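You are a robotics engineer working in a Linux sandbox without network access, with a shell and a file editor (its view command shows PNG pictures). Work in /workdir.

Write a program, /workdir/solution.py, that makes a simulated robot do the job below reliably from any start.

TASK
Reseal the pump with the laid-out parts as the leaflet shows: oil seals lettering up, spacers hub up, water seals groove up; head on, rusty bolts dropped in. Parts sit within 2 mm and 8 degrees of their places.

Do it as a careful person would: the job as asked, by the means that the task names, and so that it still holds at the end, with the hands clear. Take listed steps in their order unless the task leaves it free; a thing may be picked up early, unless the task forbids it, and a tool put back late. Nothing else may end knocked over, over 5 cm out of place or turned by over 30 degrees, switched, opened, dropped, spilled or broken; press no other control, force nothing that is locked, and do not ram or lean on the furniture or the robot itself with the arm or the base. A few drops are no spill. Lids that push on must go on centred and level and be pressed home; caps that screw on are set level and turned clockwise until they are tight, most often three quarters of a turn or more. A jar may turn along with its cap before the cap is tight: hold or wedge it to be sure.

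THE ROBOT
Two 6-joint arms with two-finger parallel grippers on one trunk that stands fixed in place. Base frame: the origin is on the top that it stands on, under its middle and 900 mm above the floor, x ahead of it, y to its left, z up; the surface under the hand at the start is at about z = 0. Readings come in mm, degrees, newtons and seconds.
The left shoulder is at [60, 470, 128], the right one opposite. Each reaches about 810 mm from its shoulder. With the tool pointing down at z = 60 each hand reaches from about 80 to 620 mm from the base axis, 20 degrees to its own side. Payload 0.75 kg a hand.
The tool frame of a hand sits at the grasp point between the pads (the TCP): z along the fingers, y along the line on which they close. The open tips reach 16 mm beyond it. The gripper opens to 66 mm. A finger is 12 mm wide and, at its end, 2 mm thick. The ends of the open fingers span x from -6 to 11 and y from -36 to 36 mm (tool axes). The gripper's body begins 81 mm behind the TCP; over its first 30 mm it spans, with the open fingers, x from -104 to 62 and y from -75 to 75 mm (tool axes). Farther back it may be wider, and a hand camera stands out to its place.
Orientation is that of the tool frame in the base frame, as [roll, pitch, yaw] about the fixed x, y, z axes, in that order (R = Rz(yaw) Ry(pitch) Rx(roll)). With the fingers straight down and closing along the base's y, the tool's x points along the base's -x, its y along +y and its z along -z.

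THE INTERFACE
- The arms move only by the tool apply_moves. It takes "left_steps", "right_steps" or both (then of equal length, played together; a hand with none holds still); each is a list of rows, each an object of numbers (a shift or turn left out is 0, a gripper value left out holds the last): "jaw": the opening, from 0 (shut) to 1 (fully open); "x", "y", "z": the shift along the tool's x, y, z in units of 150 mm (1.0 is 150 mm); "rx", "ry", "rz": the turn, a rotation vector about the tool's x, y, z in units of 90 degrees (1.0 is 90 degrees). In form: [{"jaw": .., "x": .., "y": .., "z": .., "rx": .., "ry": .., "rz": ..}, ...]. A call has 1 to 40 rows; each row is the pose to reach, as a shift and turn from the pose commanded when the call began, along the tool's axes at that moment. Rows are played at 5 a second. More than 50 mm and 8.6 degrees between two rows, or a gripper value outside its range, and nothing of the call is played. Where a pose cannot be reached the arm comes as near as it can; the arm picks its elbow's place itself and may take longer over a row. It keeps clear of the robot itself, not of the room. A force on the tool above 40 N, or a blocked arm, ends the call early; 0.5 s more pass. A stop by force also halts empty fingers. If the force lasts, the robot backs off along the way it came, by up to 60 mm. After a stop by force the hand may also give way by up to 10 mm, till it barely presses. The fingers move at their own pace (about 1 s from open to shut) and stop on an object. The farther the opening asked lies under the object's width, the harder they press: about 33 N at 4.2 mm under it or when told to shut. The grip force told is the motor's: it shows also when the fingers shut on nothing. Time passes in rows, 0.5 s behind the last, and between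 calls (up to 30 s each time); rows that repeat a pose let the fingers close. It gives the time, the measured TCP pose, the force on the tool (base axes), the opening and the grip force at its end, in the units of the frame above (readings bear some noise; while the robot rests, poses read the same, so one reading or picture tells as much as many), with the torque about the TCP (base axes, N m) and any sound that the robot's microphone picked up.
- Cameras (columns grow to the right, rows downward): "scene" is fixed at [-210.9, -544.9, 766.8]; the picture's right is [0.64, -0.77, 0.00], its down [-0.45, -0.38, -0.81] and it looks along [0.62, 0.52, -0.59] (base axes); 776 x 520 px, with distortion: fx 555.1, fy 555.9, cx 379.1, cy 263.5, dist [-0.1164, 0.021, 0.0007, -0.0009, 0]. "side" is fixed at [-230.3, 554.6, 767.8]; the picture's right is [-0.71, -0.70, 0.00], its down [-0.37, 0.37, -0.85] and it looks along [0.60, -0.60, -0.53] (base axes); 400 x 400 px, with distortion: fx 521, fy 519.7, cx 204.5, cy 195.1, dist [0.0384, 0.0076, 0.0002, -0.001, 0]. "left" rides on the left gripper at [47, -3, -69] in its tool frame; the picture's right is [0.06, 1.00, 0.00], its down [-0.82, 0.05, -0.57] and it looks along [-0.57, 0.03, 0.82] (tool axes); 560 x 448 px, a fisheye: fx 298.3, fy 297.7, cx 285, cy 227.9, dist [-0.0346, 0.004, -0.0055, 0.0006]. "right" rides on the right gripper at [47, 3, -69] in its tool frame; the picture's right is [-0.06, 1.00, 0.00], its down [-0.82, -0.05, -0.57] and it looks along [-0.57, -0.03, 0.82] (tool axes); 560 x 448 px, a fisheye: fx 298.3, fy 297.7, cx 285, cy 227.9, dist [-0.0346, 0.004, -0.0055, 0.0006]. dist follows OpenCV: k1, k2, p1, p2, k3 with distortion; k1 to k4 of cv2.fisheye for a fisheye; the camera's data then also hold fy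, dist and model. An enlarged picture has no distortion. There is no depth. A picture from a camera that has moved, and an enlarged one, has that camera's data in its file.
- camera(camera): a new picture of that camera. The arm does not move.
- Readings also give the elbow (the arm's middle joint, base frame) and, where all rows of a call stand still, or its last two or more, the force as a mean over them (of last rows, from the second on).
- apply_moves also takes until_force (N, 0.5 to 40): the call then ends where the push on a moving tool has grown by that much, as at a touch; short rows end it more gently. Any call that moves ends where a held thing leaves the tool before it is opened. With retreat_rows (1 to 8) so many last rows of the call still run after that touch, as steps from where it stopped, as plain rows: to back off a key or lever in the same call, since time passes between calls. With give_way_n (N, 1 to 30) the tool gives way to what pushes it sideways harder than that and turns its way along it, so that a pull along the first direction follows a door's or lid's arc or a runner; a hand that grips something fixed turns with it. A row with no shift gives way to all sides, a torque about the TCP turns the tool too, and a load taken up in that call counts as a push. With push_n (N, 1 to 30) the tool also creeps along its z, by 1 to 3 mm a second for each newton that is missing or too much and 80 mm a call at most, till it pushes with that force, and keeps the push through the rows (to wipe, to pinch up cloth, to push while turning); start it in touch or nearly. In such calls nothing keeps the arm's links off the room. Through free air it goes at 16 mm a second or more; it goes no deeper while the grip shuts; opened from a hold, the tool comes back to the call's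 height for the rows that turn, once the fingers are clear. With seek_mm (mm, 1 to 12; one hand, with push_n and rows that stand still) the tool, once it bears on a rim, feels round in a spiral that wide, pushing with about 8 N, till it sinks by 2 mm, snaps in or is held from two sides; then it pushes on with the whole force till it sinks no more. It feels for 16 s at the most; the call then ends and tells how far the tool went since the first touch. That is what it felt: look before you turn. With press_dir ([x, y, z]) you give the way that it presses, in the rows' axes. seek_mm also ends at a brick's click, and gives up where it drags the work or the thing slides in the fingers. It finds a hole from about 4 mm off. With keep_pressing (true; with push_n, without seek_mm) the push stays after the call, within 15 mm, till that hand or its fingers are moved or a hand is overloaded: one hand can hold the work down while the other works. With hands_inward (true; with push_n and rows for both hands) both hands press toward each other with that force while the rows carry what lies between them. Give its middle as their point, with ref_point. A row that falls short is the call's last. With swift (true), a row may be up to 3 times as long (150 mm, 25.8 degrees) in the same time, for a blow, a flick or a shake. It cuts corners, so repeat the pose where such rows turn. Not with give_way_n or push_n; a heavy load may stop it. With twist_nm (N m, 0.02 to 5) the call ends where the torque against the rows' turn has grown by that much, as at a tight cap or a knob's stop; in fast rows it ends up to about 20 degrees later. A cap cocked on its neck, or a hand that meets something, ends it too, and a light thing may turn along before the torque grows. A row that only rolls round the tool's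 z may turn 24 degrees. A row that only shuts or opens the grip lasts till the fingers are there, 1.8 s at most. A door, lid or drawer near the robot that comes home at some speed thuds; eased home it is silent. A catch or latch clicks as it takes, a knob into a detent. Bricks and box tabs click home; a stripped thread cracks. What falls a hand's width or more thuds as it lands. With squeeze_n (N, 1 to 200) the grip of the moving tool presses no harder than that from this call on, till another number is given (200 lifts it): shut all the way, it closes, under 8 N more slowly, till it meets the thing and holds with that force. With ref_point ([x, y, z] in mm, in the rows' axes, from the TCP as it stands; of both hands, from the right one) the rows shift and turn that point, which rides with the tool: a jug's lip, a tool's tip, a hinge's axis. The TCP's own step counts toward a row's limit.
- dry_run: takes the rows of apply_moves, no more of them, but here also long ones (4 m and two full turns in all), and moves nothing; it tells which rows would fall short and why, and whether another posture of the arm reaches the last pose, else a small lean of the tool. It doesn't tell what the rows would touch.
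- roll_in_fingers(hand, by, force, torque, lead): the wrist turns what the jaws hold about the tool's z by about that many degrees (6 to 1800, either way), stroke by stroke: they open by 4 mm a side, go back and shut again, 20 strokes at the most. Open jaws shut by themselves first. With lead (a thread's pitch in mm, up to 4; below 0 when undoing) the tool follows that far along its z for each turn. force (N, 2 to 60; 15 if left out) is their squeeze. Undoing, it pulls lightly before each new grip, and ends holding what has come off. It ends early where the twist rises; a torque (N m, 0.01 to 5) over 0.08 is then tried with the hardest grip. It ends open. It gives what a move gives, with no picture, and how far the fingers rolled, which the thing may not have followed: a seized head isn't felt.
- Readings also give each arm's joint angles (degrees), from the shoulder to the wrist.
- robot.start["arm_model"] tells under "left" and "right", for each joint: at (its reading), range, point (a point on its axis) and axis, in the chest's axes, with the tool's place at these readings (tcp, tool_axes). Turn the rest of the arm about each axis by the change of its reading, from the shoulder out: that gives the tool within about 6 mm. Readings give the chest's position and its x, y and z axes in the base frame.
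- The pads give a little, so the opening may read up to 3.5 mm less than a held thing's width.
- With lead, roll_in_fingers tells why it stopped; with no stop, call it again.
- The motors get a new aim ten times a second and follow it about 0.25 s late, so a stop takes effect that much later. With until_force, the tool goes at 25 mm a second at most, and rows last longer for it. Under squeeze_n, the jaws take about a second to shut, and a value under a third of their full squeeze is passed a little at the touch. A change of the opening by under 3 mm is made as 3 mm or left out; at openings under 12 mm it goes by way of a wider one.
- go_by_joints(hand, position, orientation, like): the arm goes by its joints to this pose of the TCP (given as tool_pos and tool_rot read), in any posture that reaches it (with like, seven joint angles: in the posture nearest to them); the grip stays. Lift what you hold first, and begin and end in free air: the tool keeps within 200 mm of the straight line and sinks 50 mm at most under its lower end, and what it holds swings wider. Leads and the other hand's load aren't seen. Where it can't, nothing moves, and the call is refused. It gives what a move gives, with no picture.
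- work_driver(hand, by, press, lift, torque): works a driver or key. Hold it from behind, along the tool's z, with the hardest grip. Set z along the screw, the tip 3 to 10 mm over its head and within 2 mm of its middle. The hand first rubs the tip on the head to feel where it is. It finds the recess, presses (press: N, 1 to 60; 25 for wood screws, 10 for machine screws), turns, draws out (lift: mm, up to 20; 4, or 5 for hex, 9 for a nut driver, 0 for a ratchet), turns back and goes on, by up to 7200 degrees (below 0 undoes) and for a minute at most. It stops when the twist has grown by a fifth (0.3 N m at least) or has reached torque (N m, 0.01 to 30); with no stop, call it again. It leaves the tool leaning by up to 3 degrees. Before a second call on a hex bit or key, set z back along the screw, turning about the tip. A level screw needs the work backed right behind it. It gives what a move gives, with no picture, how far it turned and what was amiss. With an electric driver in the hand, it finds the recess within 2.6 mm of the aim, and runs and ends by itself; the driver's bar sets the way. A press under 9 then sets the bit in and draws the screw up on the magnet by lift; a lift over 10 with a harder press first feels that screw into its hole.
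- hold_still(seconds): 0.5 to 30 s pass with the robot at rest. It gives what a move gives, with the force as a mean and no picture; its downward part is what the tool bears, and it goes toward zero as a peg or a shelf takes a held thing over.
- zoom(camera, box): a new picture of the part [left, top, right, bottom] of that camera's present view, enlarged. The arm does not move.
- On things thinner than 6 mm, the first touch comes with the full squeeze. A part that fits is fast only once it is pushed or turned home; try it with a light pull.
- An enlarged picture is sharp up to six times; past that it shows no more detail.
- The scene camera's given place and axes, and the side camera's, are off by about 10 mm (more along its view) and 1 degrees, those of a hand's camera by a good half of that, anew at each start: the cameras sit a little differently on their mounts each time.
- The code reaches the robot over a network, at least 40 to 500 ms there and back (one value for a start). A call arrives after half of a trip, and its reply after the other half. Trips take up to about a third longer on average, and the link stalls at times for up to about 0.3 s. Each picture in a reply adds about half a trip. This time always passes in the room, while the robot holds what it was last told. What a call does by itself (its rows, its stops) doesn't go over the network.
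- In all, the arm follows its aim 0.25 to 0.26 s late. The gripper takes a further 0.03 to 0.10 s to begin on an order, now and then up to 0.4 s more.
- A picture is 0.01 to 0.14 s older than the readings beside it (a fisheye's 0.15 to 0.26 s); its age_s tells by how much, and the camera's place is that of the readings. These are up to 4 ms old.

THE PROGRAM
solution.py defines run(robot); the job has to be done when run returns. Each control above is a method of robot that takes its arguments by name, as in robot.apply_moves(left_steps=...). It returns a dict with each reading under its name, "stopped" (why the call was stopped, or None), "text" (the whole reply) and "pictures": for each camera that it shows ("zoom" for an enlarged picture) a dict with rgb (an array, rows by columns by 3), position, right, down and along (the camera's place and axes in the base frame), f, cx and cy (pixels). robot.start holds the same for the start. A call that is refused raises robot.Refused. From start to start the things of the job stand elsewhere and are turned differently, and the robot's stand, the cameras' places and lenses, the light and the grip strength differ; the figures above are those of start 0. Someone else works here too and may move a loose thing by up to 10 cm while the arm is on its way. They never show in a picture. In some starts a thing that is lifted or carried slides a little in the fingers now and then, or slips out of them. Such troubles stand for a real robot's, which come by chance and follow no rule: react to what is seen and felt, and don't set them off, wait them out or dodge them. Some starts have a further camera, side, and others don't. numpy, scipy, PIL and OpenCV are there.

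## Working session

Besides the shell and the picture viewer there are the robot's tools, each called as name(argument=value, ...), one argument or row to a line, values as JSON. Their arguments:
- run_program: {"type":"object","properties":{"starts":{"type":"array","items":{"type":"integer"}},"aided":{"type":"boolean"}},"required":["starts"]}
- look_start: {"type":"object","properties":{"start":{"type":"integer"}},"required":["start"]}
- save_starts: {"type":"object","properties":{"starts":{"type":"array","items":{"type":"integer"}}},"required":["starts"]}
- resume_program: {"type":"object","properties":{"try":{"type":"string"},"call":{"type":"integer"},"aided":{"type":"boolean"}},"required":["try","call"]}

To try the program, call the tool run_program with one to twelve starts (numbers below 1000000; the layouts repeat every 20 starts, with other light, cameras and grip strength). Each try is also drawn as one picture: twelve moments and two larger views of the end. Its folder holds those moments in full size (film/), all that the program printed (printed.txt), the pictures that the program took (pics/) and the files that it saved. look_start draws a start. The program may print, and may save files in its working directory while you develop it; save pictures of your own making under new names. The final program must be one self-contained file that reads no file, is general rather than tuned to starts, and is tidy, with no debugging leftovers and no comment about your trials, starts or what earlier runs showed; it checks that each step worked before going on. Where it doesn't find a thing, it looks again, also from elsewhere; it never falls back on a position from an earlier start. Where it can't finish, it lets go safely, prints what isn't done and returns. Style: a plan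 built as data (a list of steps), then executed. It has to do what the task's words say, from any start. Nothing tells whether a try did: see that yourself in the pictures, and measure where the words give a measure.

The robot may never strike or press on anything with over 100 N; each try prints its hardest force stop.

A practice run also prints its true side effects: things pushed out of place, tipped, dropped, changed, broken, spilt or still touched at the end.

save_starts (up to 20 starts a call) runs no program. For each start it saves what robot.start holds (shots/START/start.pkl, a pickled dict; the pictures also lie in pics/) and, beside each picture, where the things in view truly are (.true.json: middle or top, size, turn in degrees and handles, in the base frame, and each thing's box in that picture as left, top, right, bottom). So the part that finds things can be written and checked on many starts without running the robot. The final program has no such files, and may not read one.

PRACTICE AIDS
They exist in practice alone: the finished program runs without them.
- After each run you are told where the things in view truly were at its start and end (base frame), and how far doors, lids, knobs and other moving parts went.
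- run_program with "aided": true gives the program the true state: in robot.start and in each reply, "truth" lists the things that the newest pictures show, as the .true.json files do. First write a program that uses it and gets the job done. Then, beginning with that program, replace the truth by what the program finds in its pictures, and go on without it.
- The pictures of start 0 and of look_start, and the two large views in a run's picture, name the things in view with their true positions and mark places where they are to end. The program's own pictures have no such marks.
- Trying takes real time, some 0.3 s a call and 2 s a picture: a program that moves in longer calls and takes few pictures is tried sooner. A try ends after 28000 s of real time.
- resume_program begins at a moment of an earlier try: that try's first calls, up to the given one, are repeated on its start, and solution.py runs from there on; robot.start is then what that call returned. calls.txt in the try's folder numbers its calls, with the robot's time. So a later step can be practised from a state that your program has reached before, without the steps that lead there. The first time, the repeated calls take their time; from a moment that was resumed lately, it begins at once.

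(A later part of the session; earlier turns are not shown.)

```bash
cd /workdir; cat dev/src/a_core.py
```

```text
import math
from collections import namedtuple
from functools import partial
from itertools import product

import cv2
import numpy as np
from scipy import ndimage
from scipy.spatial.transform import Rotation

UP = np.array([0.0, 0.0, 1.0])
EX, EY = np.eye(3)[:2]
HANDS = ("left", "right")


class Failed(Exception):
    """A step could not be done."""


class Lost(Failed):
    """A thing is not where it was thought to be; a new look round may help."""


class Blocked(Failed):
    """Something stands in the way of both hands."""


# ---------------------------------------------------------------- geometry

def vec(*values):
    return np.array(values, float)


def norm(v):
    return float(np.linalg.norm(v))


def unit(v):
    v = np.asarray(v, float)
    return v / (np.linalg.norm(v, axis=-1, keepdims=True) + 1e-12)


def turn(rotvec):
    """Rotation matrix of a rotation vector in degrees."""
    return cv2.Rodrigues(np.radians(np.asarray(rotvec, float)))[0]


def turn_of(rot):
    return np.degrees(Rotation.from_matrix(rot).as_rotvec())


def rot_y(deg):
    c, s = math.cos(math.radians(deg)), math.sin(math.radians(deg))
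    return np.array([[c, 0, s], [0, 1, 0], [-s, 0, c]])


def rot_z(deg):
    c, s = math.cos(math.radians(deg)), math.sin(math.radians(deg))
    return np.array([[c, -s, 0], [s, c, 0], [0, 0, 1]])


def swing(a, b):
    """The least rotation that takes direction a to direction b."""
    axis = np.cross(unit(a), unit(b))
    return turn(unit(axis) * math.degrees(math.atan2(norm(axis), unit(a) @ unit(b))))


def angle_between(a, b):
    return math.degrees(math.acos(np.clip(unit(a) @ unit(b), -1, 1)))


def heading(v):
    return math.degrees(math.atan2(v[1], v[0]))


def wrap(deg):
    return (deg + 180) % 360 - 180


def nearest_rotation(m):
    u, _, vt = np.linalg.svd(m)
    return u @ vt


def attitude(yaw, lean=0.0):
    """Fingers down, the camera looking toward yaw; a positive lean raises the camera."""
    return rot_z(yaw) @ rot_y(180 + lean)


class Pose:
    """A rigid transform."""

    def __init__(self, p, rot):
        self.p, self.rot = np.asarray(p, float), np.asarray(rot, float)

    def __matmul__(self, other):
        return Pose(self.p + self.rot @ other.p, self.rot @ other.rot)

    def __call__(self, points):
        return np.asarray(points, float) @ self.rot.T + self.p

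    def inv(self):
        return Pose(-self.rot.T @ self.p, self.rot.T)

    def shifted(self, d):
        return Pose(self.p + d, self.rot)

    def toward(self, other, part):
        w = turn_of(self.rot.T @ other.rot)
        return Pose(self.p + part * (other.p - self.p), self.rot @ turn(part * w))


def pose_at(point, in_tool, rot):
    """The tool pose of this rotation that brings a point of the tool to a place."""
    return Pose(point - rot @ in_tool, rot)


class Kinematics:
    """An arm with a spherical wrist, its lengths taken from the robot's arm model."""

    JOINTS = [0, 1, 3, 4, 5, 6]

    def __init__(self, model, chest):
        axes = unit(np.array(model["axis"])[self.JOINTS])
        points = np.array(model["point"])[self.JOINTS] + chest
        link = Pose(np.zeros(3), np.eye(3))
        zero_axes, zero_points = [], []
        for axis, point, at in zip(axes, points, np.array(model["at"])[self.JOINTS]):
            zero_axes.append(link.rot @ axis)
            zero_points.append(link(point))
            back = turn(-at * axis)
            link = link @ Pose(point - back @ point, back)
        self.sign = np.round(np.sum(zero_axes, axis=1))
        self.range = np.array(model["range"])[self.JOINTS]
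        self.shoulder = zero_points[1]
        upper = zero_points[2] - self.shoulder
        self.upper = norm(upper)
        self.crank = math.degrees(math.atan2(upper[0], upper[2]))
        self.fore = norm(zero_points[4] - zero_points[2])
        self.hand = norm(link(np.array(model["tcp"]) + chest) - zero_points[4])

    def frames(self, q):
        """The elbow, the wrist and the tool's pose."""
        t = q * self.sign
        base = rot_z(t[0])
        elbow = self.shoulder + self.upper * (base @ rot_y(t[1] + self.crank))[:, 2]
        fore = base @ rot_y(t[1] + t[2])
        wrist = elbow + self.fore * fore[:, 2]
        rot = fore @ rot_z(t[3]) @ rot_y(t[4]) @ rot_z(t[5])
        return elbow, wrist, Pose(wrist + self.hand * rot[:, 2], rot)

    def forward(self, q):
        return self.frames(q)[2]

    def inverse(self, pose, near=None):
        """Joint angles with the wrist bent down (or nearest to `near`); None out of reach."""
        w = pose.p - self.hand * pose.rot[:, 2] - self.shoulder
        bend = (w @ w - self.upper ** 2 - self.fore ** 2) / (2 * self.upper * self.fore)
        if abs(bend) > 1:
            if near is None:
                return None
            bend = np.sign(bend)
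        bend = math.acos(bend)
        rise = math.atan2(math.hypot(w[0], w[1]), w[2]) - math.atan2(
            self.fore * math.sin(bend), self.upper + self.fore * math.cos(bend))
        t = [heading(w), math.degrees(rise) - self.crank, math.degrees(bend) + self.crank]
        m = (rot_z(t[0]) @ rot_y(t[1] + t[2])).T @ pose.rot
        t += [heading(m[:, 2]), math.degrees(math.acos(np.clip(m[2, 2], -1, 1))),
              heading((-m[2, 0], m[2, 1]))]
        q = np.array(t) * self.sign
        if near is None:
            return q
        other = q * [1, 1, 1, 1, -1, 1] + [0, 0, 0, 180, 0, 180]
        options = [near + wrap(o - near) for o in (q, other)]
        return min(options, key=lambda o: np.abs(o - near).sum())

    def jacobian(self, q, in_tool):
        """Shift of a point of the tool (mm) and the tool's turn, per degree of each joint."""
        here = self.forward(q)
        columns = []
        for d in np.eye(6) * 0.01:
            there = self.forward(q + d)
            spin = there.rot @ here.rot.T
            columns.append(np.r_[there(in_tool) - here(in_tool),
                                 np.degrees([spin[2, 1], spin[0, 2], spin[1, 0]])] * 100)
        return np.array(columns).T


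# ---------------------------------------------------------------- pictures

class Picture:
    """A hand camera's picture; its pose follows the arm's present calibration."""

    def __init__(self, data, arm):
        self.rgb = np.ascontiguousarray(data["rgb"])
        self.height, self.width = self.rgb.shape[:2]
        self.focal = vec(data["f"], data.get("fy", data["f"]))
        self.centre = vec(data["cx"], data["cy"])
        self.dist = np.array(data["dist"], float) if data.get("model") == "fisheye" else None
        axes = np.array([data["right"], data["down"], data["along"]], float).T
        self.given = Pose(data["position"], nearest_rotation(axes))
        self.arm, self.jaw, self.tool_read = arm, arm.jaw, arm.read_pose()
        self.locate()

    def locate(self):
        self.q = self.arm.joints_of_camera(self.given, self.tool_read)
        self.tool = self.arm.true_pose(self.q)
        self.camera = self.tool @ self.arm.mount

    def stretch(self, angle):
        k, a = self.dist, angle * angle
        return 1 + a * (k[0] + a * (k[1] + a * (k[2] + a * k[3])))

    def pixels(self, local):
        """Pixels of points given in the camera's frame."""
        if self.dist is None:
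            return self.centre + self.focal * local[..., :2] / np.maximum(local[..., 2:], 1e-6)
        r = np.hypot(local[..., 0], local[..., 1]) + 1e-12
        angle = np.minimum(np.arctan2(r, local[..., 2]), 1.25)
        return self.centre + self.focal * local[..., :2] * (angle * self.stretch(angle) / r)[..., None]

    def project(self, points):
        return self.pixels((np.asarray(points, float) - self.camera.p) @ self.camera.rot)

    def rays(self, uv):
        """Directions of pixels in the camera's frame."""
        xy = (np.asarray(uv, float) - self.centre) / self.focal
        if self.dist is None:
            return unit(np.concatenate([xy, np.ones_like(xy[..., :1])], -1))
        r = np.linalg.norm(xy, axis=-1, keepdims=True) + 1e-12
        angle = r
        for _ in range(8):
            angle = r / self.stretch(np.minimum(angle, 1.25))
        return np.concatenate([xy / r * np.sin(angle), np.cos(angle)], -1)

    def on_level(self, uv, z):
        d = self.rays(uv) @ self.camera.rot.T
        return self.camera.p + d * ((z - self.camera.p[2]) / d[..., 2])[..., None]

    def shows(self, uv, margin=0):
        inside = ((uv[..., 0] >= margin) & (uv[..., 0] <= self.width - 1 - margin)
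                  & (uv[..., 1] >= margin) & (uv[..., 1] <= self.height - 1 - margin))
        if self.dist is None:
            return inside
        return inside & (np.linalg.norm((uv - self.centre) / self.focal, axis=-1) < 0.93)

    def sample(self, image, uv):
        """Values of an image of this picture's size at a 2-D array of pixels."""
        uv = uv.astype(np.float32)
        return cv2.remap(image, uv[..., 0], uv[..., 1], cv2.INTER_LINEAR,
                         borderMode=cv2.BORDER_REPLICATE)

    def gray(self):
        return cv2.cvtColor(self.rgb.astype(np.float32), cv2.COLOR_RGB2GRAY)


# ---------------------------------------------------------------- the arm

OPEN, FULL_SQUEEZE = 66.0, 200
OUT_OF_REACH = "out of reach"
TIP = vec(2.8, 0.5, 16)  # the middle of the fingers' ends, in the tool's frame
WAIST, SHOULDER, ELBOW, FOREARM, WRIST, ROLL = range(6)
STIFFNESS = vec(0.75, 3.6, 3.8, 1.0, 1.5, 0.5)  # N m a degree


class Arm:
    """One arm: its calibration, its commanded pose and its moves, all in true coordinates."""

    def __init__(self, robot, hand):
        start = robot.start
        self.robot, self.hand, self.side = robot, hand, 1 if hand == "left" else -1
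        self.kin = Kinematics(start["arm_model"][hand], np.array(start["chest position"]))
        self.reading = start
        self.q = np.array(start[hand + "_joint angles"])[Kinematics.JOINTS]
        self.note(start)
        self.command, self.load, self.other = self.read_pose(), 0.0, None
        self.offset = np.zeros(6)
        camera = start["pictures"][hand]
        axes = nearest_rotation(np.array([camera["right"], camera["down"], camera["along"]]).T)
        self.given_mount = self.read_pose().inv() @ Pose(camera["position"], axes)
        self.given_bias = np.zeros(3)
        self.mount = self.given_mount
        self.lens = Picture(camera, self)

    def read_pose(self):
        rot = Rotation.from_euler("xyz", self.reading[self.hand + "_tool_rot"], degrees=True)
        return Pose(self.reading[self.hand + "_tool_pos"], rot.as_matrix())

    def note(self, reading):
        self.reading = reading
        self.jaw = reading[self.hand + "_gripper_width"]
        near = np.array(reading[self.hand + "_joint angles"])[Kinematics.JOINTS]
        self.q = self.kin.inverse(self.read_pose(), near)

    def joints_of_camera(self, given, tool_read):
        pose = given.shifted(-self.given_bias) @ self.given_mount.inv()
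        return self.kin.inverse(pose, self.kin.inverse(tool_read, self.q))

    def true_pose(self, q=None):
        return self.kin.forward((self.q if q is None else q) + self.offset)

    def joints(self, pose, near=None):
        """Joint readings at which the tool truly has this pose."""
        q = self.kin.inverse(pose, None if near is None else near + self.offset)
        return None if q is None else q - self.offset

    def margin(self, q):
        """Degrees that this posture keeps from the joints' limits and from singular postures."""
        if q is None:
            return -99.0
        limits = min((q - self.kin.range[:, 0]).min(), (self.kin.range[:, 1] - q).min())
        return min(limits, q[2] - self.kin.crank - 10, abs(q[4]) - 12)

    def strain(self, q):
        """How ill a posture suits fine work; infinite if it cannot be taken."""
        if self.margin(q) < 3 or q[ELBOW] < 42:
            return math.inf
        return (max(0, 62 - q[ELBOW]) + 0.4 * max(0, abs(q[FOREARM]) - 55) + max(0, 30 - q[WRIST])
                + 0.1 * max(0, abs(q[ROLL]) - 90) + 0.3 * max(0, q[WRIST] - 110))

    def look(self):
        data = self.robot.camera(camera=self.hand)["pictures"][self.hand]
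        return self.seen(data)

    def zoom(self, points, margin=0.0):
        """An enlarged picture round these points."""
        points = np.atleast_2d(points)
        camera = self.true_pose() @ self.mount
        uv = self.lens.pixels(camera.inv()(points))
        pad = margin * self.lens.focal[0] / norm(points.mean(0) - camera.p)
        half = min(max((uv.max(0) - uv.min(0)).max() / 2 + pad, 42), 200)
        size = vec(self.lens.width, self.lens.height)
        middle = np.clip((uv.max(0) + uv.min(0)) / 2, half, size - half)
        box = [int(round(v)) for v in np.r_[middle - half, middle + half]]
        return self.seen(self.robot.zoom(camera=self.hand, box=box)["pictures"]["zoom"])

    def seen(self, data):
        picture = Picture(data, self)
        self.q = picture.q
        return picture

    def play(self, poses, jaws, **options):
        """Send commanded poses as rows, in as few calls as the limits allow; gives why it stopped."""
        queue, last = [], self.command
        for pose, jaw in zip(poses, jaws):
            count = math.ceil(max(norm(pose.p - last.p) / 48, norm(turn_of(last.rot.T @ pose.rot)) / 8, 1))
            queue += [(last.toward(pose, (k + 1) / count), jaw) for k in range(count)]
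            last = pose
        stopped = None
        while queue and not stopped:
            rows = []
            for pose, jaw in queue[:40]:
                step = self.command.inv() @ pose
                spin = turn_of(step.rot)
                if norm(spin) > 150:
                    break
                row = dict(zip(("x", "y", "z", "rx", "ry", "rz"),
                               map(float, np.r_[step.p / 150, spin / 90])))
                if jaw is not None:
                    row["jaw"] = float(np.clip(jaw / OPEN, 0, 1))
                rows.append(row)
            self.note(self.robot.apply_moves(**{self.hand + "_steps": rows}, **options))
            self.command, queue = queue[len(rows) - 1][0], queue[len(rows):]
            stopped = self.reading["stopped"] or (OUT_OF_REACH in self.reading["text"] and OUT_OF_REACH)
        if self.reading["stopped"]:  # a stop changes the commands of both arms
            self.other.take_command()
        if stopped:
            self.take_command()
        return stopped

    def droop(self, q):
        """How far each joint hangs behind its command by gravity, and trails it by friction."""
        elbow, wrist, tool = self.kin.frames(q)
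        t = q * self.kin.sign
        fore = rot_z(t[0]) @ rot_y(t[1] + t[2])
        out = (elbow - self.kin.shoulder) @ rot_z(t[0])[:, 0] / self.kin.upper
        lever = np.cross(UP, tool.rot[:, 2])
        roll, pitch = lever @ fore[:, 2], lever @ (fore @ rot_z(t[3]))[:, 1]
        sag = vec(0, -0.56 - 0.84 * out, -0.48, 0.37 * roll, -0.18 * pitch, 0)
        friction = vec(0.14, 0.5 + 0.48 * abs(out), 0.38, 0.13, 0.16, 0.1)
< truncated lines 381-382 >
..., TIP)[2] * 57.3 / 1000 / STIFFNESS
            sag, friction = sag + extra, friction + 0.3 * np.abs(extra)
        return sag, friction

    def take_command(self):
        """Give an absolute command for the present posture, so that the commanded pose is known."""
        pose = self.kin.forward(self.q + self.droop(self.q)[0])
        angles = Rotation.from_matrix(pose.rot).as_euler("xyz", degrees=True)
        try:
            self.note(self.robot.go_by_joints(hand=self.hand, position=pose.p.tolist(), orientation=angles.tolist(),
                                              like=self.reading[self.hand + "_joint angles"]))
        except self.robot.Refused:
            pose = self.read_pose()
        self.command = pose

    def steps(self, start, goal, pace, straight):
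        """Joint angles from start to goal, along a line in space or in the joints."""
        a, b = self.kin.forward(start), self.kin.forward(goal)
        count = max(1, math.ceil(norm(b.p - a.p) / pace))
        while True:
            path = [start]
            for k in range(1, count + 1):
                q = start + (goal - start) * k / count
                path.append(self.kin.inverse(a.toward(b, k / count), q) if straight else q)
            poses = [self.kin.forward(q) for q in path]
            most = max(max(norm(v.p - u.p) / pace, norm(turn_of(u.rot.T @ v.rot)) / 5)
                       for u, v in zip(poses, poses[1:]))
            if most <= 1.001:
                return path[1:]
            count = math.ceil(count * most)

    def follow(self, legs, jaw=None, rest=1, **options):
        """Go through legs of (joint angles, mm a row, straight).

        A joint that moves is led by its friction; one that stands keeps its command.
        """
        path, commands = [self.q], []
        for goal, pace, straight in legs:
            path += self.steps(path[-1], goal, pace, straight)
        sag, friction = self.droop(self.q)
        lead = np.clip(self.kin.inverse(self.command, self.q) - self.q - sag, -friction - 0.3, friction + 0.3)
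        for before, q in zip(path, path[1:]):
            sag, friction = self.droop(q)
            moving = np.clip((q - before) / 0.04, -1, 1)
            lead = friction * moving + (1 - np.abs(moving)) * lead
            commands.append(self.kin.forward(q + sag + lead))
        commands += commands[-1:] * rest
        return self.play(commands, [jaw] * len(commands), **options)

    def move(self, *poses, pace=25.0, **options):
        """Go in straight lines through true poses."""
        legs, q = [], self.q
        for pose in poses:
            q = self.joints(pose, q)
            legs.append((q, pace, True))
        return self.follow(legs, **options)

    def route(self, goal, height, pace=35.0):
        """Legs that rise, swing over at this height of the fingertips, and come down to a true pose."""
        if self.joints(goal) is None:
            raise Failed("%s is out of the %s arm's reach" % (np.round(goal.p), self.hand))
        legs = [(self.joints(self.true_pose().shifted(8 * UP), self.q), 4, True)] if self.load else []
        for pose, near in ((self.true_pose(), self.q), (goal, None)):
            rise = max(0.0, height - pose(TIP)[2])
            while rise > 5 and self.margin(self.joints(pose.shifted(rise * UP))) < 0:
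                rise -= 5
            legs.append((self.joints(pose.shifted(rise * UP), near), pace, near is not None))
        return legs + [(self.joints(goal), pace * 0.6, True)]

    def travel(self, goal, height, **options):
        return self.follow(self.route(goal, height), **options)

    def grip(self, width, squeeze=FULL_SQUEEZE):
        self.play([self.command] * 2, [width] * 2, squeeze_n=squeeze)

    def relax(self):
        """Stay in place, and press on nothing."""
        self.play([self.kin.forward(self.q + self.droop(self.q)[0])] * 2, [None] * 2)

    def lacking(self, point, target):
        """Turns of shoulder, forearm and wrist that bring a point of the tool to a target, and their mm."""
        joints, turns = [SHOULDER, FOREARM, WRIST], np.zeros(6)
        slopes = self.kin.jacobian(self.q + self.offset, point)[:3]
        for _ in range(2):
            turns[joints] += np.linalg.solve(slopes[:, joints], target - self.true_pose(self.q + turns)(point))
        return turns, turns * np.linalg.norm(slopes, axis=0), slopes

    def above(self, pose, height):
        """Joint angles from which the shoulder alone lowers the tool by this height to a pose."""
        q = self.joints(pose, self.q)
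        q[SHOULDER] += height / self.kin.jacobian(q, TIP)[2, SHOULDER]
        return q

    def align(self, point, target, within, tries=6):
        """Aim the wrist so that the shoulder alone will lower a point of the tool onto a target.

        The joints stick and slip, so each try backs off by a degree and lands anew.
        """
        extra = np.zeros(6)
        for _ in range(tries):
            turns, miss, slopes = self.lacking(point, target)
            if math.hypot(miss[FOREARM], miss[WRIST]) < within:
                break
            wanted = np.isin(np.arange(6), (FOREARM, WRIST)) & (np.abs(miss) > 0.6 * within)
            goal = self.q + wanted * turns
            back = wanted * np.where(slopes[2] > -0.3, 0.8, -0.8)
            self.follow([(goal + back, 25, False), (goal + wanted * extra, 2, False)])
            extra = np.clip(extra + 0.6 * wanted * (goal - self.q), -0.5, 0.5)

    def lower(self, point, z, pace=3.0, urges=0, **options):
        """Bring a point of the tool to a level by the shoulder alone, urging it on where it stays higher."""
        def shoulder_turn():
            miss = z - self.true_pose()(point)[2]
            return np.eye(6)[SHOULDER] * miss / self.kin.jacobian(self.q, point)[2, SHOULDER]

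        self.follow([(self.q + shoulder_turn(), pace, False)], **options)
        for _ in range(urges):
            if self.true_pose()(point)[2] > z + 0.6:
                aim = self.kin.forward(self.kin.inverse(self.command, self.q) + 0.8 * shoulder_turn())
                self.play([aim] * 2, [None] * 2)

    def drag(self, point, target, pace=1.5):
        """Draw a point of the tool to a target by shoulder and wrist alone, which keeps it bearing down."""
        return self.follow([(self.q + self.lacking(point, target)[0], pace, False)], rest=2)

    def rub(self, point, target, spin, reach):
        """Bear down and rock the wrist to and fro: only while a load slides can the soft waist bring it to a target."""
        joints, turns = [SHOULDER, FOREARM, WRIST, ROLL], np.zeros(6)
        slopes = self.kin.jacobian(self.q + self.offset, point)[[0, 1, 2, 5]]
        turns[joints] = np.linalg.solve(slopes[:, joints], np.r_[target - self.true_pose()(point), spin])
        stroke = np.eye(6)[WRIST] * reach / radial(slopes[:, WRIST])
        self.follow([(self.q + turns + way * stroke, 1.5, False) for way in (-1, 1, -1, 1, 0)], rest=2)

    def rise(self, height, pace=8.0, **options):
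        return self.move(self.true_pose().shifted(height * UP), pace=pace, **options)


# ---------------------------------------------------------------- self-calibration

def skew(v):
    return np.cross(np.eye(3), v[..., None, :])


def find_features(picture):
    gray = (255 * (picture.gray() / 255) ** 0.6).astype(np.uint8)
    gray = cv2.resize(gray, None, fx=2, fy=2, interpolation=cv2.INTER_CUBIC)
    sift = cv2.SIFT_create(nfeatures=1500, contrastThreshold=0.012)
    keys, codes = sift.detectAndCompute(gray, cv2.resize(picture.arm.open_view, None, fx=2, fy=2))
    uv = (np.array([k.pt for k in keys]) + 0.25) / 2 - 0.5
    return picture.rays(uv), np.sqrt(codes / codes.sum(1, keepdims=True))


def feature_tracks(pictures):
    """Lists of (picture index, ray) that show one and the same spot of the room."""
    features = [find_features(p) for p in pictures]
    parent = {}

    def root(key):
        while parent.setdefault(key, key) != key:
            key = parent[key]
        return key

    for i, (rays_i, codes_i) in enumerate(features):
        for j, (rays_j, codes_j) in enumerate(features[:i]):
            likeness = codes_i @ codes_j.T
            best = likeness.argmax(1)
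            top = np.sqrt(np.maximum(1 - np.partition(likeness, -2, axis=1)[:, -2:], 0))
            a = np.flatnonzero(top[:, 1] < 0.78 * top[:, 0])
            b = best[a]
            one, two = pictures[i].camera, pictures[j].camera
            plane = unit(np.cross(two.p - one.p, rays_i[a] @ one.rot.T))
            fits = np.abs(np.sum(plane * (rays_j[b] @ two.rot.T), 1)) < 0.22
            a, b = a[fits], b[fits]
            if len(a) < 14:
                continue
            _, inlier = cv2.findEssentialMat(
                rays_i[a, :2] / rays_i[a, 2:], rays_j[b, :2] / rays_j[b, 2:], np.eye(3),
                cv2.RANSAC, 0.999, 0.003)
            if inlier is not None and inlier.sum() >= 14:
                for k in np.flatnonzero(inlier):
                    parent[root((i, a[k]))] = root((j, b[k]))
    groups = {}
    for key in list(parent):
        groups.setdefault(root(key), []).append(key)
    return [[(i, features[i][0][k]) for i, k in group] for group in groups.values()
            if len(group) >= 3 and len({i for i, _ in group}) == len(group)]


def crossing(origins, directions):
    """The point nearest to some rays, and how well they fix it."""
    across = np.eye(3) - directions[:, :, None] * directions[:, None, :]
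    total = across.sum(0) + 1e-9 * np.eye(3)
    return np.linalg.solve(total, np.einsum("nij,nj->i", across, origins)), np.linalg.eigvalsh(total)[0]


def open_view(pictures):
    """The part of a hand camera's pictures that its own dark fingers leave free."""
    bright = np.percentile([p.gray() for p in pictures], 85, axis=0)
    return cv2.erode(np.uint8(bright > 0.4 * np.percentile(bright, 80)), np.ones((11, 11)))


def fit_given_mount(arm, pictures):
    """How the camera's given place relates to the tool's reading."""
    rots = [p.tool_read.rot.T @ p.given.rot for p in pictures]
    rows = [np.c_[p.tool_read.rot, np.eye(3)] for p in pictures] + [0.2 * np.eye(6)[3:]]
    gaps = [p.given.p - p.tool_read.p for p in pictures] + [np.zeros(3)]
    x = np.linalg.lstsq(np.vstack(rows), np.concatenate(gaps), rcond=None)[0]
    arm.given_mount, arm.given_bias = Pose(x[:3], nearest_rotation(np.mean(rots, 0))), x[3:]
    arm.mount = arm.given_mount


def calibrate(arms, pictures):
    """Bundle adjustment of the joints' zero errors and the cameras' mounts; gives the spots."""
    for arm in arms:
        own = [p for p in pictures if p.arm is arm]
        arm.open_view, arm.offset = open_view(own), np.zeros(6)
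        fit_given_mount(arm, own)
    for picture in pictures:
        picture.locate()
    tracks, spots = [], []
    for track in feature_tracks(pictures):
        spot, strength = crossing(np.array([pictures[i].camera.p for i, _ in track]),
                                  np.array([pictures[i].camera.rot @ ray for i, ray in track]))
        if strength > 0.02:
            tracks.append(track)
            spots.append(spot)
    if len(tracks) < 60:
        raise Lost("too few features to calibrate the hand cameras")
    spots = np.array(spots)
    view = np.array([i for track in tracks for i, _ in track])
    spot = np.array([k for k, track in enumerate(tracks) for _ in track])
    ray = np.array([r for track in tracks for _, r in track])
    spread = np.r_[np.tile([2, 2, 2, 6, 2, 2, 6, 6, 8, 0.5, 0.5, 0.5], len(arms)),
                   np.tile([0.2, 0.2, 0.2, 0.03, 0.03, 0.03], len(pictures))]
    x = np.zeros(len(spread))
    first = 12 * len(arms)
    for scale in (30, 20, 10, 10, 5, 5, 3, 2, 1.5, 1, 1, 0.7, 0.7, 0.5, 0.5, 0.5, 0.5, 0.5):
        places, rots = [], []
        slopes = np.zeros((len(pictures), 6, len(x)))
        for i, picture in enumerate(pictures):
            k, arm, own = 12 * arms.index(picture.arm), picture.arm, slice(first + 6 * i, first + 6 * i + 6)
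            places.append(picture.camera.p + x[own][:3])
            rots.append(turn(x[own][3:]) @ picture.camera.rot)
            slopes[i, :, k:k + 6] = arm.kin.jacobian(picture.q + arm.offset, arm.mount.p)
            slopes[i, :3, k + 6:k + 9] = slopes[i, 3:, k + 9:k + 12] = picture.tool.rot
            slopes[i, :, own] = np.eye(6)
        to_spot = spots[spot] - np.array(places)[view]
        d, seen = unit(to_spot), np.einsum("nij,nj->ni", np.array(rots)[view], ray)
        error = 300 * (d - seen)
        miss = np.linalg.norm(error, axis=1)
        weight = 3 / np.sqrt(1 + (miss / scale) ** 2)[:, None, None]
        by_spot = (300 * weight * (np.eye(3) - d[:, :, None] * d[:, None, :])
                   / np.linalg.norm(to_spot, axis=1)[:, None, None])
        by_x = np.concatenate([-by_spot, np.radians(300) * weight * skew(seen)], 2) @ slopes[view]
        error = error[:, :, None] * weight
        own = np.tile(1e-5 * np.eye(3), (len(spots), 1, 1))
        mixed, pull = np.zeros((len(spots), 3, len(x))), np.zeros((len(spots), 3, 1))
        for total, term in ((own, by_spot), (mixed, by_x), (pull, error)):
            np.add.at(total, spot, by_spot.transpose(0, 2, 1) @ term)
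        inverse = np.linalg.inv(own)
        flat, shared = by_x.reshape(-1, len(x)), mixed.reshape(-1, len(x))
        step = np.linalg.solve(
            flat.T @ flat - shared.T @ (inverse @ mixed).reshape(-1, len(x)) + np.diag(spread ** -2),
            shared.T @ (inverse @ pull).ravel() - flat.T @ error.ravel() - x / spread ** 2)
        spots -= (inverse @ (pull + mixed @ step[:, None]))[:, :, 0]
        x += step
        for k, arm in enumerate(arms):
            part = x[12 * k:12 * k + 12]
            arm.offset = part[:6].copy()
            arm.mount = Pose(arm.given_mount.p + part[6:9], turn(part[9:]) @ arm.given_mount.rot)
        for picture in pictures:
            picture.locate()
    if np.median(miss) > 0.8:
        raise Lost("the hand cameras' pictures do not agree")
    good = np.bincount(spot, miss > 1, len(spots)) == 0
    return spots[good]


SURVEY = [  # x, y toward the hand's own side, z, yaw toward that side, lean, sideways lean
    (390, 240, 210, 0, 25, 0),
    (330, 130, 130, 50, 0, 0),
    (260, 120, 200, 20, 20, -15),
    (260, 20, 160, -60, 5, 0),
    (370, 60, 150, -110, -5, -10),
    (420, 20, 140, -45, -15, 0),
    (490, 120, 150, -20, -5, -10),
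    (470, 200, 200, -80, 10, -15),
    (400, 200, 240, -130, 15, 10),
    (400, 160, 260, -30, -5, 20),
]


def survey_poses(arm, round_number):
    dx, dy, dz, dyaw = ((0, 0, 0, 0), (-30, 40, 10, 15), (-15, 70, 25, -20))[round_number % 3]
    for x, y, z, yaw, lean, sideways in SURVEY:
        yield Pose((x + dx, arm.side * (y + dy), z + dz),
                   attitude(arm.side * (yaw + dyaw), lean) @ turn((arm.side * sideways, 0, 0)))


def park(arm):
    arm.travel(Pose((270, arm.side * 420, 240), attitude(-arm.side * 15)), 200)
```

```bash
cd /workdir; cat dev/src/k_bolts.py dev/src/z_plan.py; sed -n '240,262p' runs/036_start62/out.txt | cut -c1-260
```

```text
# ---------------------------------------------------------------- dropping the bolts in

BOLT_TILT = 18.0
# Places of a bolt's tip at a boss: mm toward its low side, mm up, share of the tilt.
SIGHTED, DIPPED, SUNK = (10, 32, 1), (-1.8, -2.5, 1), (0, -12, 0)
# Where the tip is set down, try after try: mm aside, mm short of the hole's middle, mm pressed.
BOLT_TRIES = [(0, 1.8, 4.5), (0, 2.4, 5.5), (1.0, 1.8, 4.5), (-1.0, 1.8, 4.5)]
STANDING_BOLT = BOSS_HEIGHT + 16


class BoltFitter(HeadFitter):
    """Drops bolts into the head's bosses."""

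    @property
    def head(self):
        return next(part for part in self.parts if part.kind == "head")

    def bolt_over(self, part, boss, way, side, beyond, up, share):
        """The tool's pose that holds a bolt's tip over a boss.

        The bolt leans toward one finger, for it would swivel if it leant any other way.
        """
        low, rot = side * rot_z(way)[:, 1], attitude(way + 180)
        rot = turn(np.cross(UP, low) * share * BOLT_TILT) @ swing(rot @ part.hold.rot[:, 2], UP) @ rot
        return pose_at(boss + beyond * low + up * UP, part.hold(-BOLT_LENGTH * UP), rot)

    def approach(self, part, boss):
        """The hand's heading and the side to which the bolt leans; None if this grip allows none."""
        def nearness(option):
            poses = option[1]
            tilted, deep = (self.head.pose.inv() @ pose for pose in poses[1:])
            gaps = [gap_to_head(tilted(finger_points(10)), STANDING_BOLT).min() - 4,
                    gap_to_head(tilted(part.hold(np.outer((3, -3, -9, -15), UP)))).min() - 9,
                    gap_to_head(deep(finger_points(14)), STANDING_BOLT).min() - 1]
            clear = min(gaps) > -3.7 and all(clearance.clear(pose(BODY), 5) for pose in poses)
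            return 4 * sum(max(0, 1.5 - gap) for gap in gaps) if clear else math.inf

        arm, clearance, options = self.left, Clearance(self.bench, 14), []
        for way, side in product(range(-180, 180, 5), (-1, 1)):
            poses = [self.bolt_over(part, boss, way, side, *step) for step in (SIGHTED, DIPPED, SUNK)]
            options.append((0.5 * sum(arm.strain(arm.joints(pose)) for pose in poses), poses, way, side))
        best = cheapest(options, nearness)
        return best and best[2:]

    def sight_bolt(self, part, index):
        """Measure the held bolt and its boss in one picture; gives the approach, or None for a poor grip."""
        arm, boss = self.left, self.bosses[index]
        approach = self.approach(part, boss)
        if approach is None:
            return None
        self.go(arm, self.bolt_over(part, boss, *approach, *SIGHTED), load=load_points(part))
        self.check_held(part, arm)
        picture = arm.zoom(np.r_[[boss], arm.true_pose()(load_points(part))], 10)
        if self.measure_hold(part, arm, picture) < HELD or not suits_fitting(part):
            return None
        fit = see_boss(picture, boss, 4.5)
        note("boss", index, fit.pose.p - boss, fit.share, approach, arm.q)
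        if fit.share > 0.6:
            boss[:] = fit.pose.p
        return approach

    def hook_in(self, part, index, approach, attempt):
        """Dip the low edge of a bolt's tip into a boss, draw it across and stand it up; gives whether it is in."""
        arm, boss, tip = self.left, self.bosses[index], part.hold(-BOLT_LENGTH * UP)
        aside, back, press = BOLT_TRIES[attempt % len(BOLT_TRIES)]
        at = partial(self.bolt_over, part, boss + aside * rot_z(approach[0])[:, 0], *approach)
        outward = unit((boss - arm.kin.shoulder) * [1, 1, 0])

        def beyond_and_up():
            offset = (arm.true_pose()(tip) - boss) @ rot_z(approach[0])
            note("tip", offset * [1, approach[1], 1])
            return approach[1] * offset[1], offset[2]

        note("try", attempt, aside, back, press)
        arm.move(at(3 - back, 12, 1), at(-back, 8, 1), at(-back, 5, 1), pace=5)
        arm.align(tip, at(-back, 0, 1)(tip) - 0.6 * outward, 0.7, 4)
        arm.lower(tip, boss[2] - press, 1.5, rest=2)
        up = beyond_and_up()[1]
        for draw in (1, 2.5, 4.5, 7):
            arm.drag(tip, at(draw, min(up - 2, -press), 1)(tip))
            beyond, up = beyond_and_up()
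            if beyond > -0.2:
                break
        arm.move(at(draw + 1, -5, 0.5), at(draw + 0.5, -7, 0), pace=1.5, rest=2)
        if beyond_and_up()[1] < -1.5:
            arm.move(at(*SUNK), pace=1.5, rest=2)
            if beyond_and_up()[1] < -6.5 and shank_in_boss(arm.zoom(boss, 16), boss):
                return True
        note("missed")
        arm.move(at(0, 8, 0), at(3, 18, 0.5), pace=5)
        return False

    def bolt_state(self, index):
        """Look at the bolt in a boss from where it was let go."""
        arm, boss, view = self.left, self.bosses[index], self.bolt_views[index]
        if norm(arm.true_pose().p - view.p) > 8:
            self.go(arm, view, 30)
        return see_dropped_bolt(arm.zoom(boss + 12 * UP, 24), boss)

    def drop_bolt(self, part, index):
        arm = self.left
        self.bosses.setdefault(index, self.head.pose(HOLES[index] + BOSS_HEIGHT * UP))
        for attempt in range(4 * len(BOLT_TRIES)):
            if part.hold is None:
                self.fetch(part)
            approach = self.sight_bolt(part, index)
            if approach and self.hook_in(part, index, approach, attempt):
                break
            if approach is None or (attempt + 1) % len(BOLT_TRIES) == 0:
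                self.check_held(part, arm)
                self.put_down(part, arm)
        else:
            raise Failed("the bolt does not go into its hole")
        arm.grip(14)
        part.hold, part.pose = None, Pose(self.bosses[index], LEVEL)
        above = arm.true_pose().shifted(14 * UP)
        arm.move(above, above.shifted(-42 * rot_z(approach[0])[:, 0]), pace=8)
        arm.grip(30)
        self.bolt_views[index] = arm.true_pose()
        state = self.bolt_state(index)
        note("RESULT bolt", index, state)
        if state == "empty":
            raise Lost("the bolt is not in its hole")

    def work_head_about(self, end, attempt):
        """Twist the head to and fro by an outer tower, drawing it every way in turn, each time a little harder."""
        arm, phase = self.left, np.linspace(0, 2 * math.pi, 81)[1:]
        self.close_on_tower(self.head, arm, tower_grasp(-90, -5).shifted(30 * end * EY))
        start, way = arm.true_pose(), phase / 2 + attempt
        out = rot_z(heading(start.p - arm.kin.shoulder)) * min(1 + 0.3 * attempt, 2.2)
        petals = np.sin(2.5 * phase)[:, None] * np.c_[4 * np.cos(way), 11 * np.sin(way), 0 * way]
        arm.move(*[pose_at(start(TIP) + out @ petal, TIP, rot_z(twist) @ start.rot)
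                   for petal, twist in zip(petals, 2 * np.sin(10 * phase))], rest=2)
        arm.relax()
        self.head.hold = None
        arm.grip(38)
        arm.rise(30)

    def settle_bolts(self):
        """Bolts stand on the pump's top where the head sits a little off; work it about till all have dropped."""
        standing = sorted(self.bolt_views)
        for attempt in range(16):
            note("settle", attempt, standing)
            while standing and self.bolt_state(standing[-1]) == "down":
                standing.pop()
            if not standing:
                return
            end = np.sign(HOLES[standing[-1], 1])
            self.work_head_about(end if end and attempt % 3 < 2 else (-1) ** attempt, attempt)
        raise Failed("not all bolts drop into the pump")
# ---------------------------------------------------------------- the plan

class Mechanic(BoltFitter):
    """Carries out the steps of the plan."""

    def empty_hands(self):
        for part in self.parts:
            if part.hold is not None and part.kind == "head":
                self.set_head_back(part, self.active)
            elif part.hold is not None:
                self.put_down(part, self.active)

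    def choose(self, kind):
        parts = [part for part in self.parts if part.kind == kind and not part.fitted]
        if not parts:
            raise Lost("no %s was found" % kind)
        return min(parts, key=lambda part: radial(part.middle - self.left.kin.shoulder))

    def recover(self, trouble):
        """Move the head out of the way, or else look round for what is lost."""
        self.empty_hands()
        if isinstance(trouble, Blocked) and self.count("head", fitted=False):
            self.find_head(self.head)
            self.hop(self.head)
        else:
            self.take_stock()

    def perform(self, step):
        """Do one step; where something is lost or blocked, see to that and start the step anew."""
        trouble = None
        for _ in range(4):
            try:
                if trouble or self.pump is None:
                    self.recover(trouble)
                if step.kind is None:
                    return step.action(self)
                part = self.choose(step.kind)
                step.action(self, part, step.place)
                part.fitted = True
                return
            except (Lost, Blocked) as new:
                note("LOST", new)
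                trouble = new
        raise trouble

    def stand_clear(self):
        self.empty_hands()
        for arm in self.arms:
            park(arm)


Step = namedtuple("Step", "name action kind place", defaults=(None, None))
PLAN = ([Step("oil seal on plunger %d" % (k + 1), Mechanic.thread_ring, "oil seal", k) for k in range(3)]
        + [Step("%s on plunger %d" % (kind, k + 1), Mechanic.thread_ring, kind, k) for k, kind in enumerate(SPACERS)]
        + [Step("water seal on plunger %d" % (k + 1), Mechanic.lay_ring, "water seal", k) for k in range(3)]
        + [Step("head on the pump", Mechanic.fit_head, "head")]
        + [Step("bolt in boss %d" % (k + 1), Mechanic.drop_bolt, "bolt", k) for k in range(5)]
        + [Step("all bolts down", Mechanic.settle_bolts)])


def run(robot):
    mechanic, steps = Mechanic(robot), list(PLAN)
    try:
        while steps:
            mechanic.perform(steps[0])
            steps.pop(0)
    except Exception as trouble:
        print("Stopped: %s. Not done: %s." % (trouble, ", ".join(step.name for step in steps)))
    try:
        mechanic.stand_clear()
    except (Failed, robot.Refused) as trouble:
        print("The hands could not stand clear: %s." % trouble)
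[605] relocate bolt [395.11 -34.49   8.27] [ 0.89 -0.26  1.06] 86.92 0.70 False
[614] down [ 1.06  1.11 -0.17] left -60.20 -35 0
[618] hold bolt [ 3.29  0.44 13.1 ] [-0.38 -0.06 -0.32] 2.38 0.74 jaw 9.00
[618] boss 4 [-0.42 -0.52 -0.02] 0.97 [40 1] [ 67.81   4.   111.43 -58.91  78.39 -43.51]
[618] try 0 0 1.80 4.50
[624] tip [ 2.86 -1.46 -1.  ]
[625] tip [ 2.7  -0.19 -1.72]
[626] tip [ 1.32  0.81 -6.98]
[627] tip [  0.8   -0.95 -11.33]
[628] shank True 0.00
[632] standing 0.35 0.52
[632] RESULT bolt 4 standing
[632] CHECKPOINT b
[632] === STEP all bolts down t 1477 real 2309 cpu 60
[632] settle 0 [0 1 2 3 4]
[633] standing 0.36 0.54
[636] round tower [0.11 0.07 0.3 ]
[638] took head left 25.30 [0.61 0.15 0.77] 20.20 1490.50
[644] settle 1 [0 1 2 3 4]
[646] standing 0.81 0.33
[648] standing 0.57 0.24
[650] standing 0.86 0.30
[651] STOPPED stopped in row 15 (left hand): the force on the tool passed its limit at 40 N (the readings are from after the stop); the commanded pose is now the measured one
```

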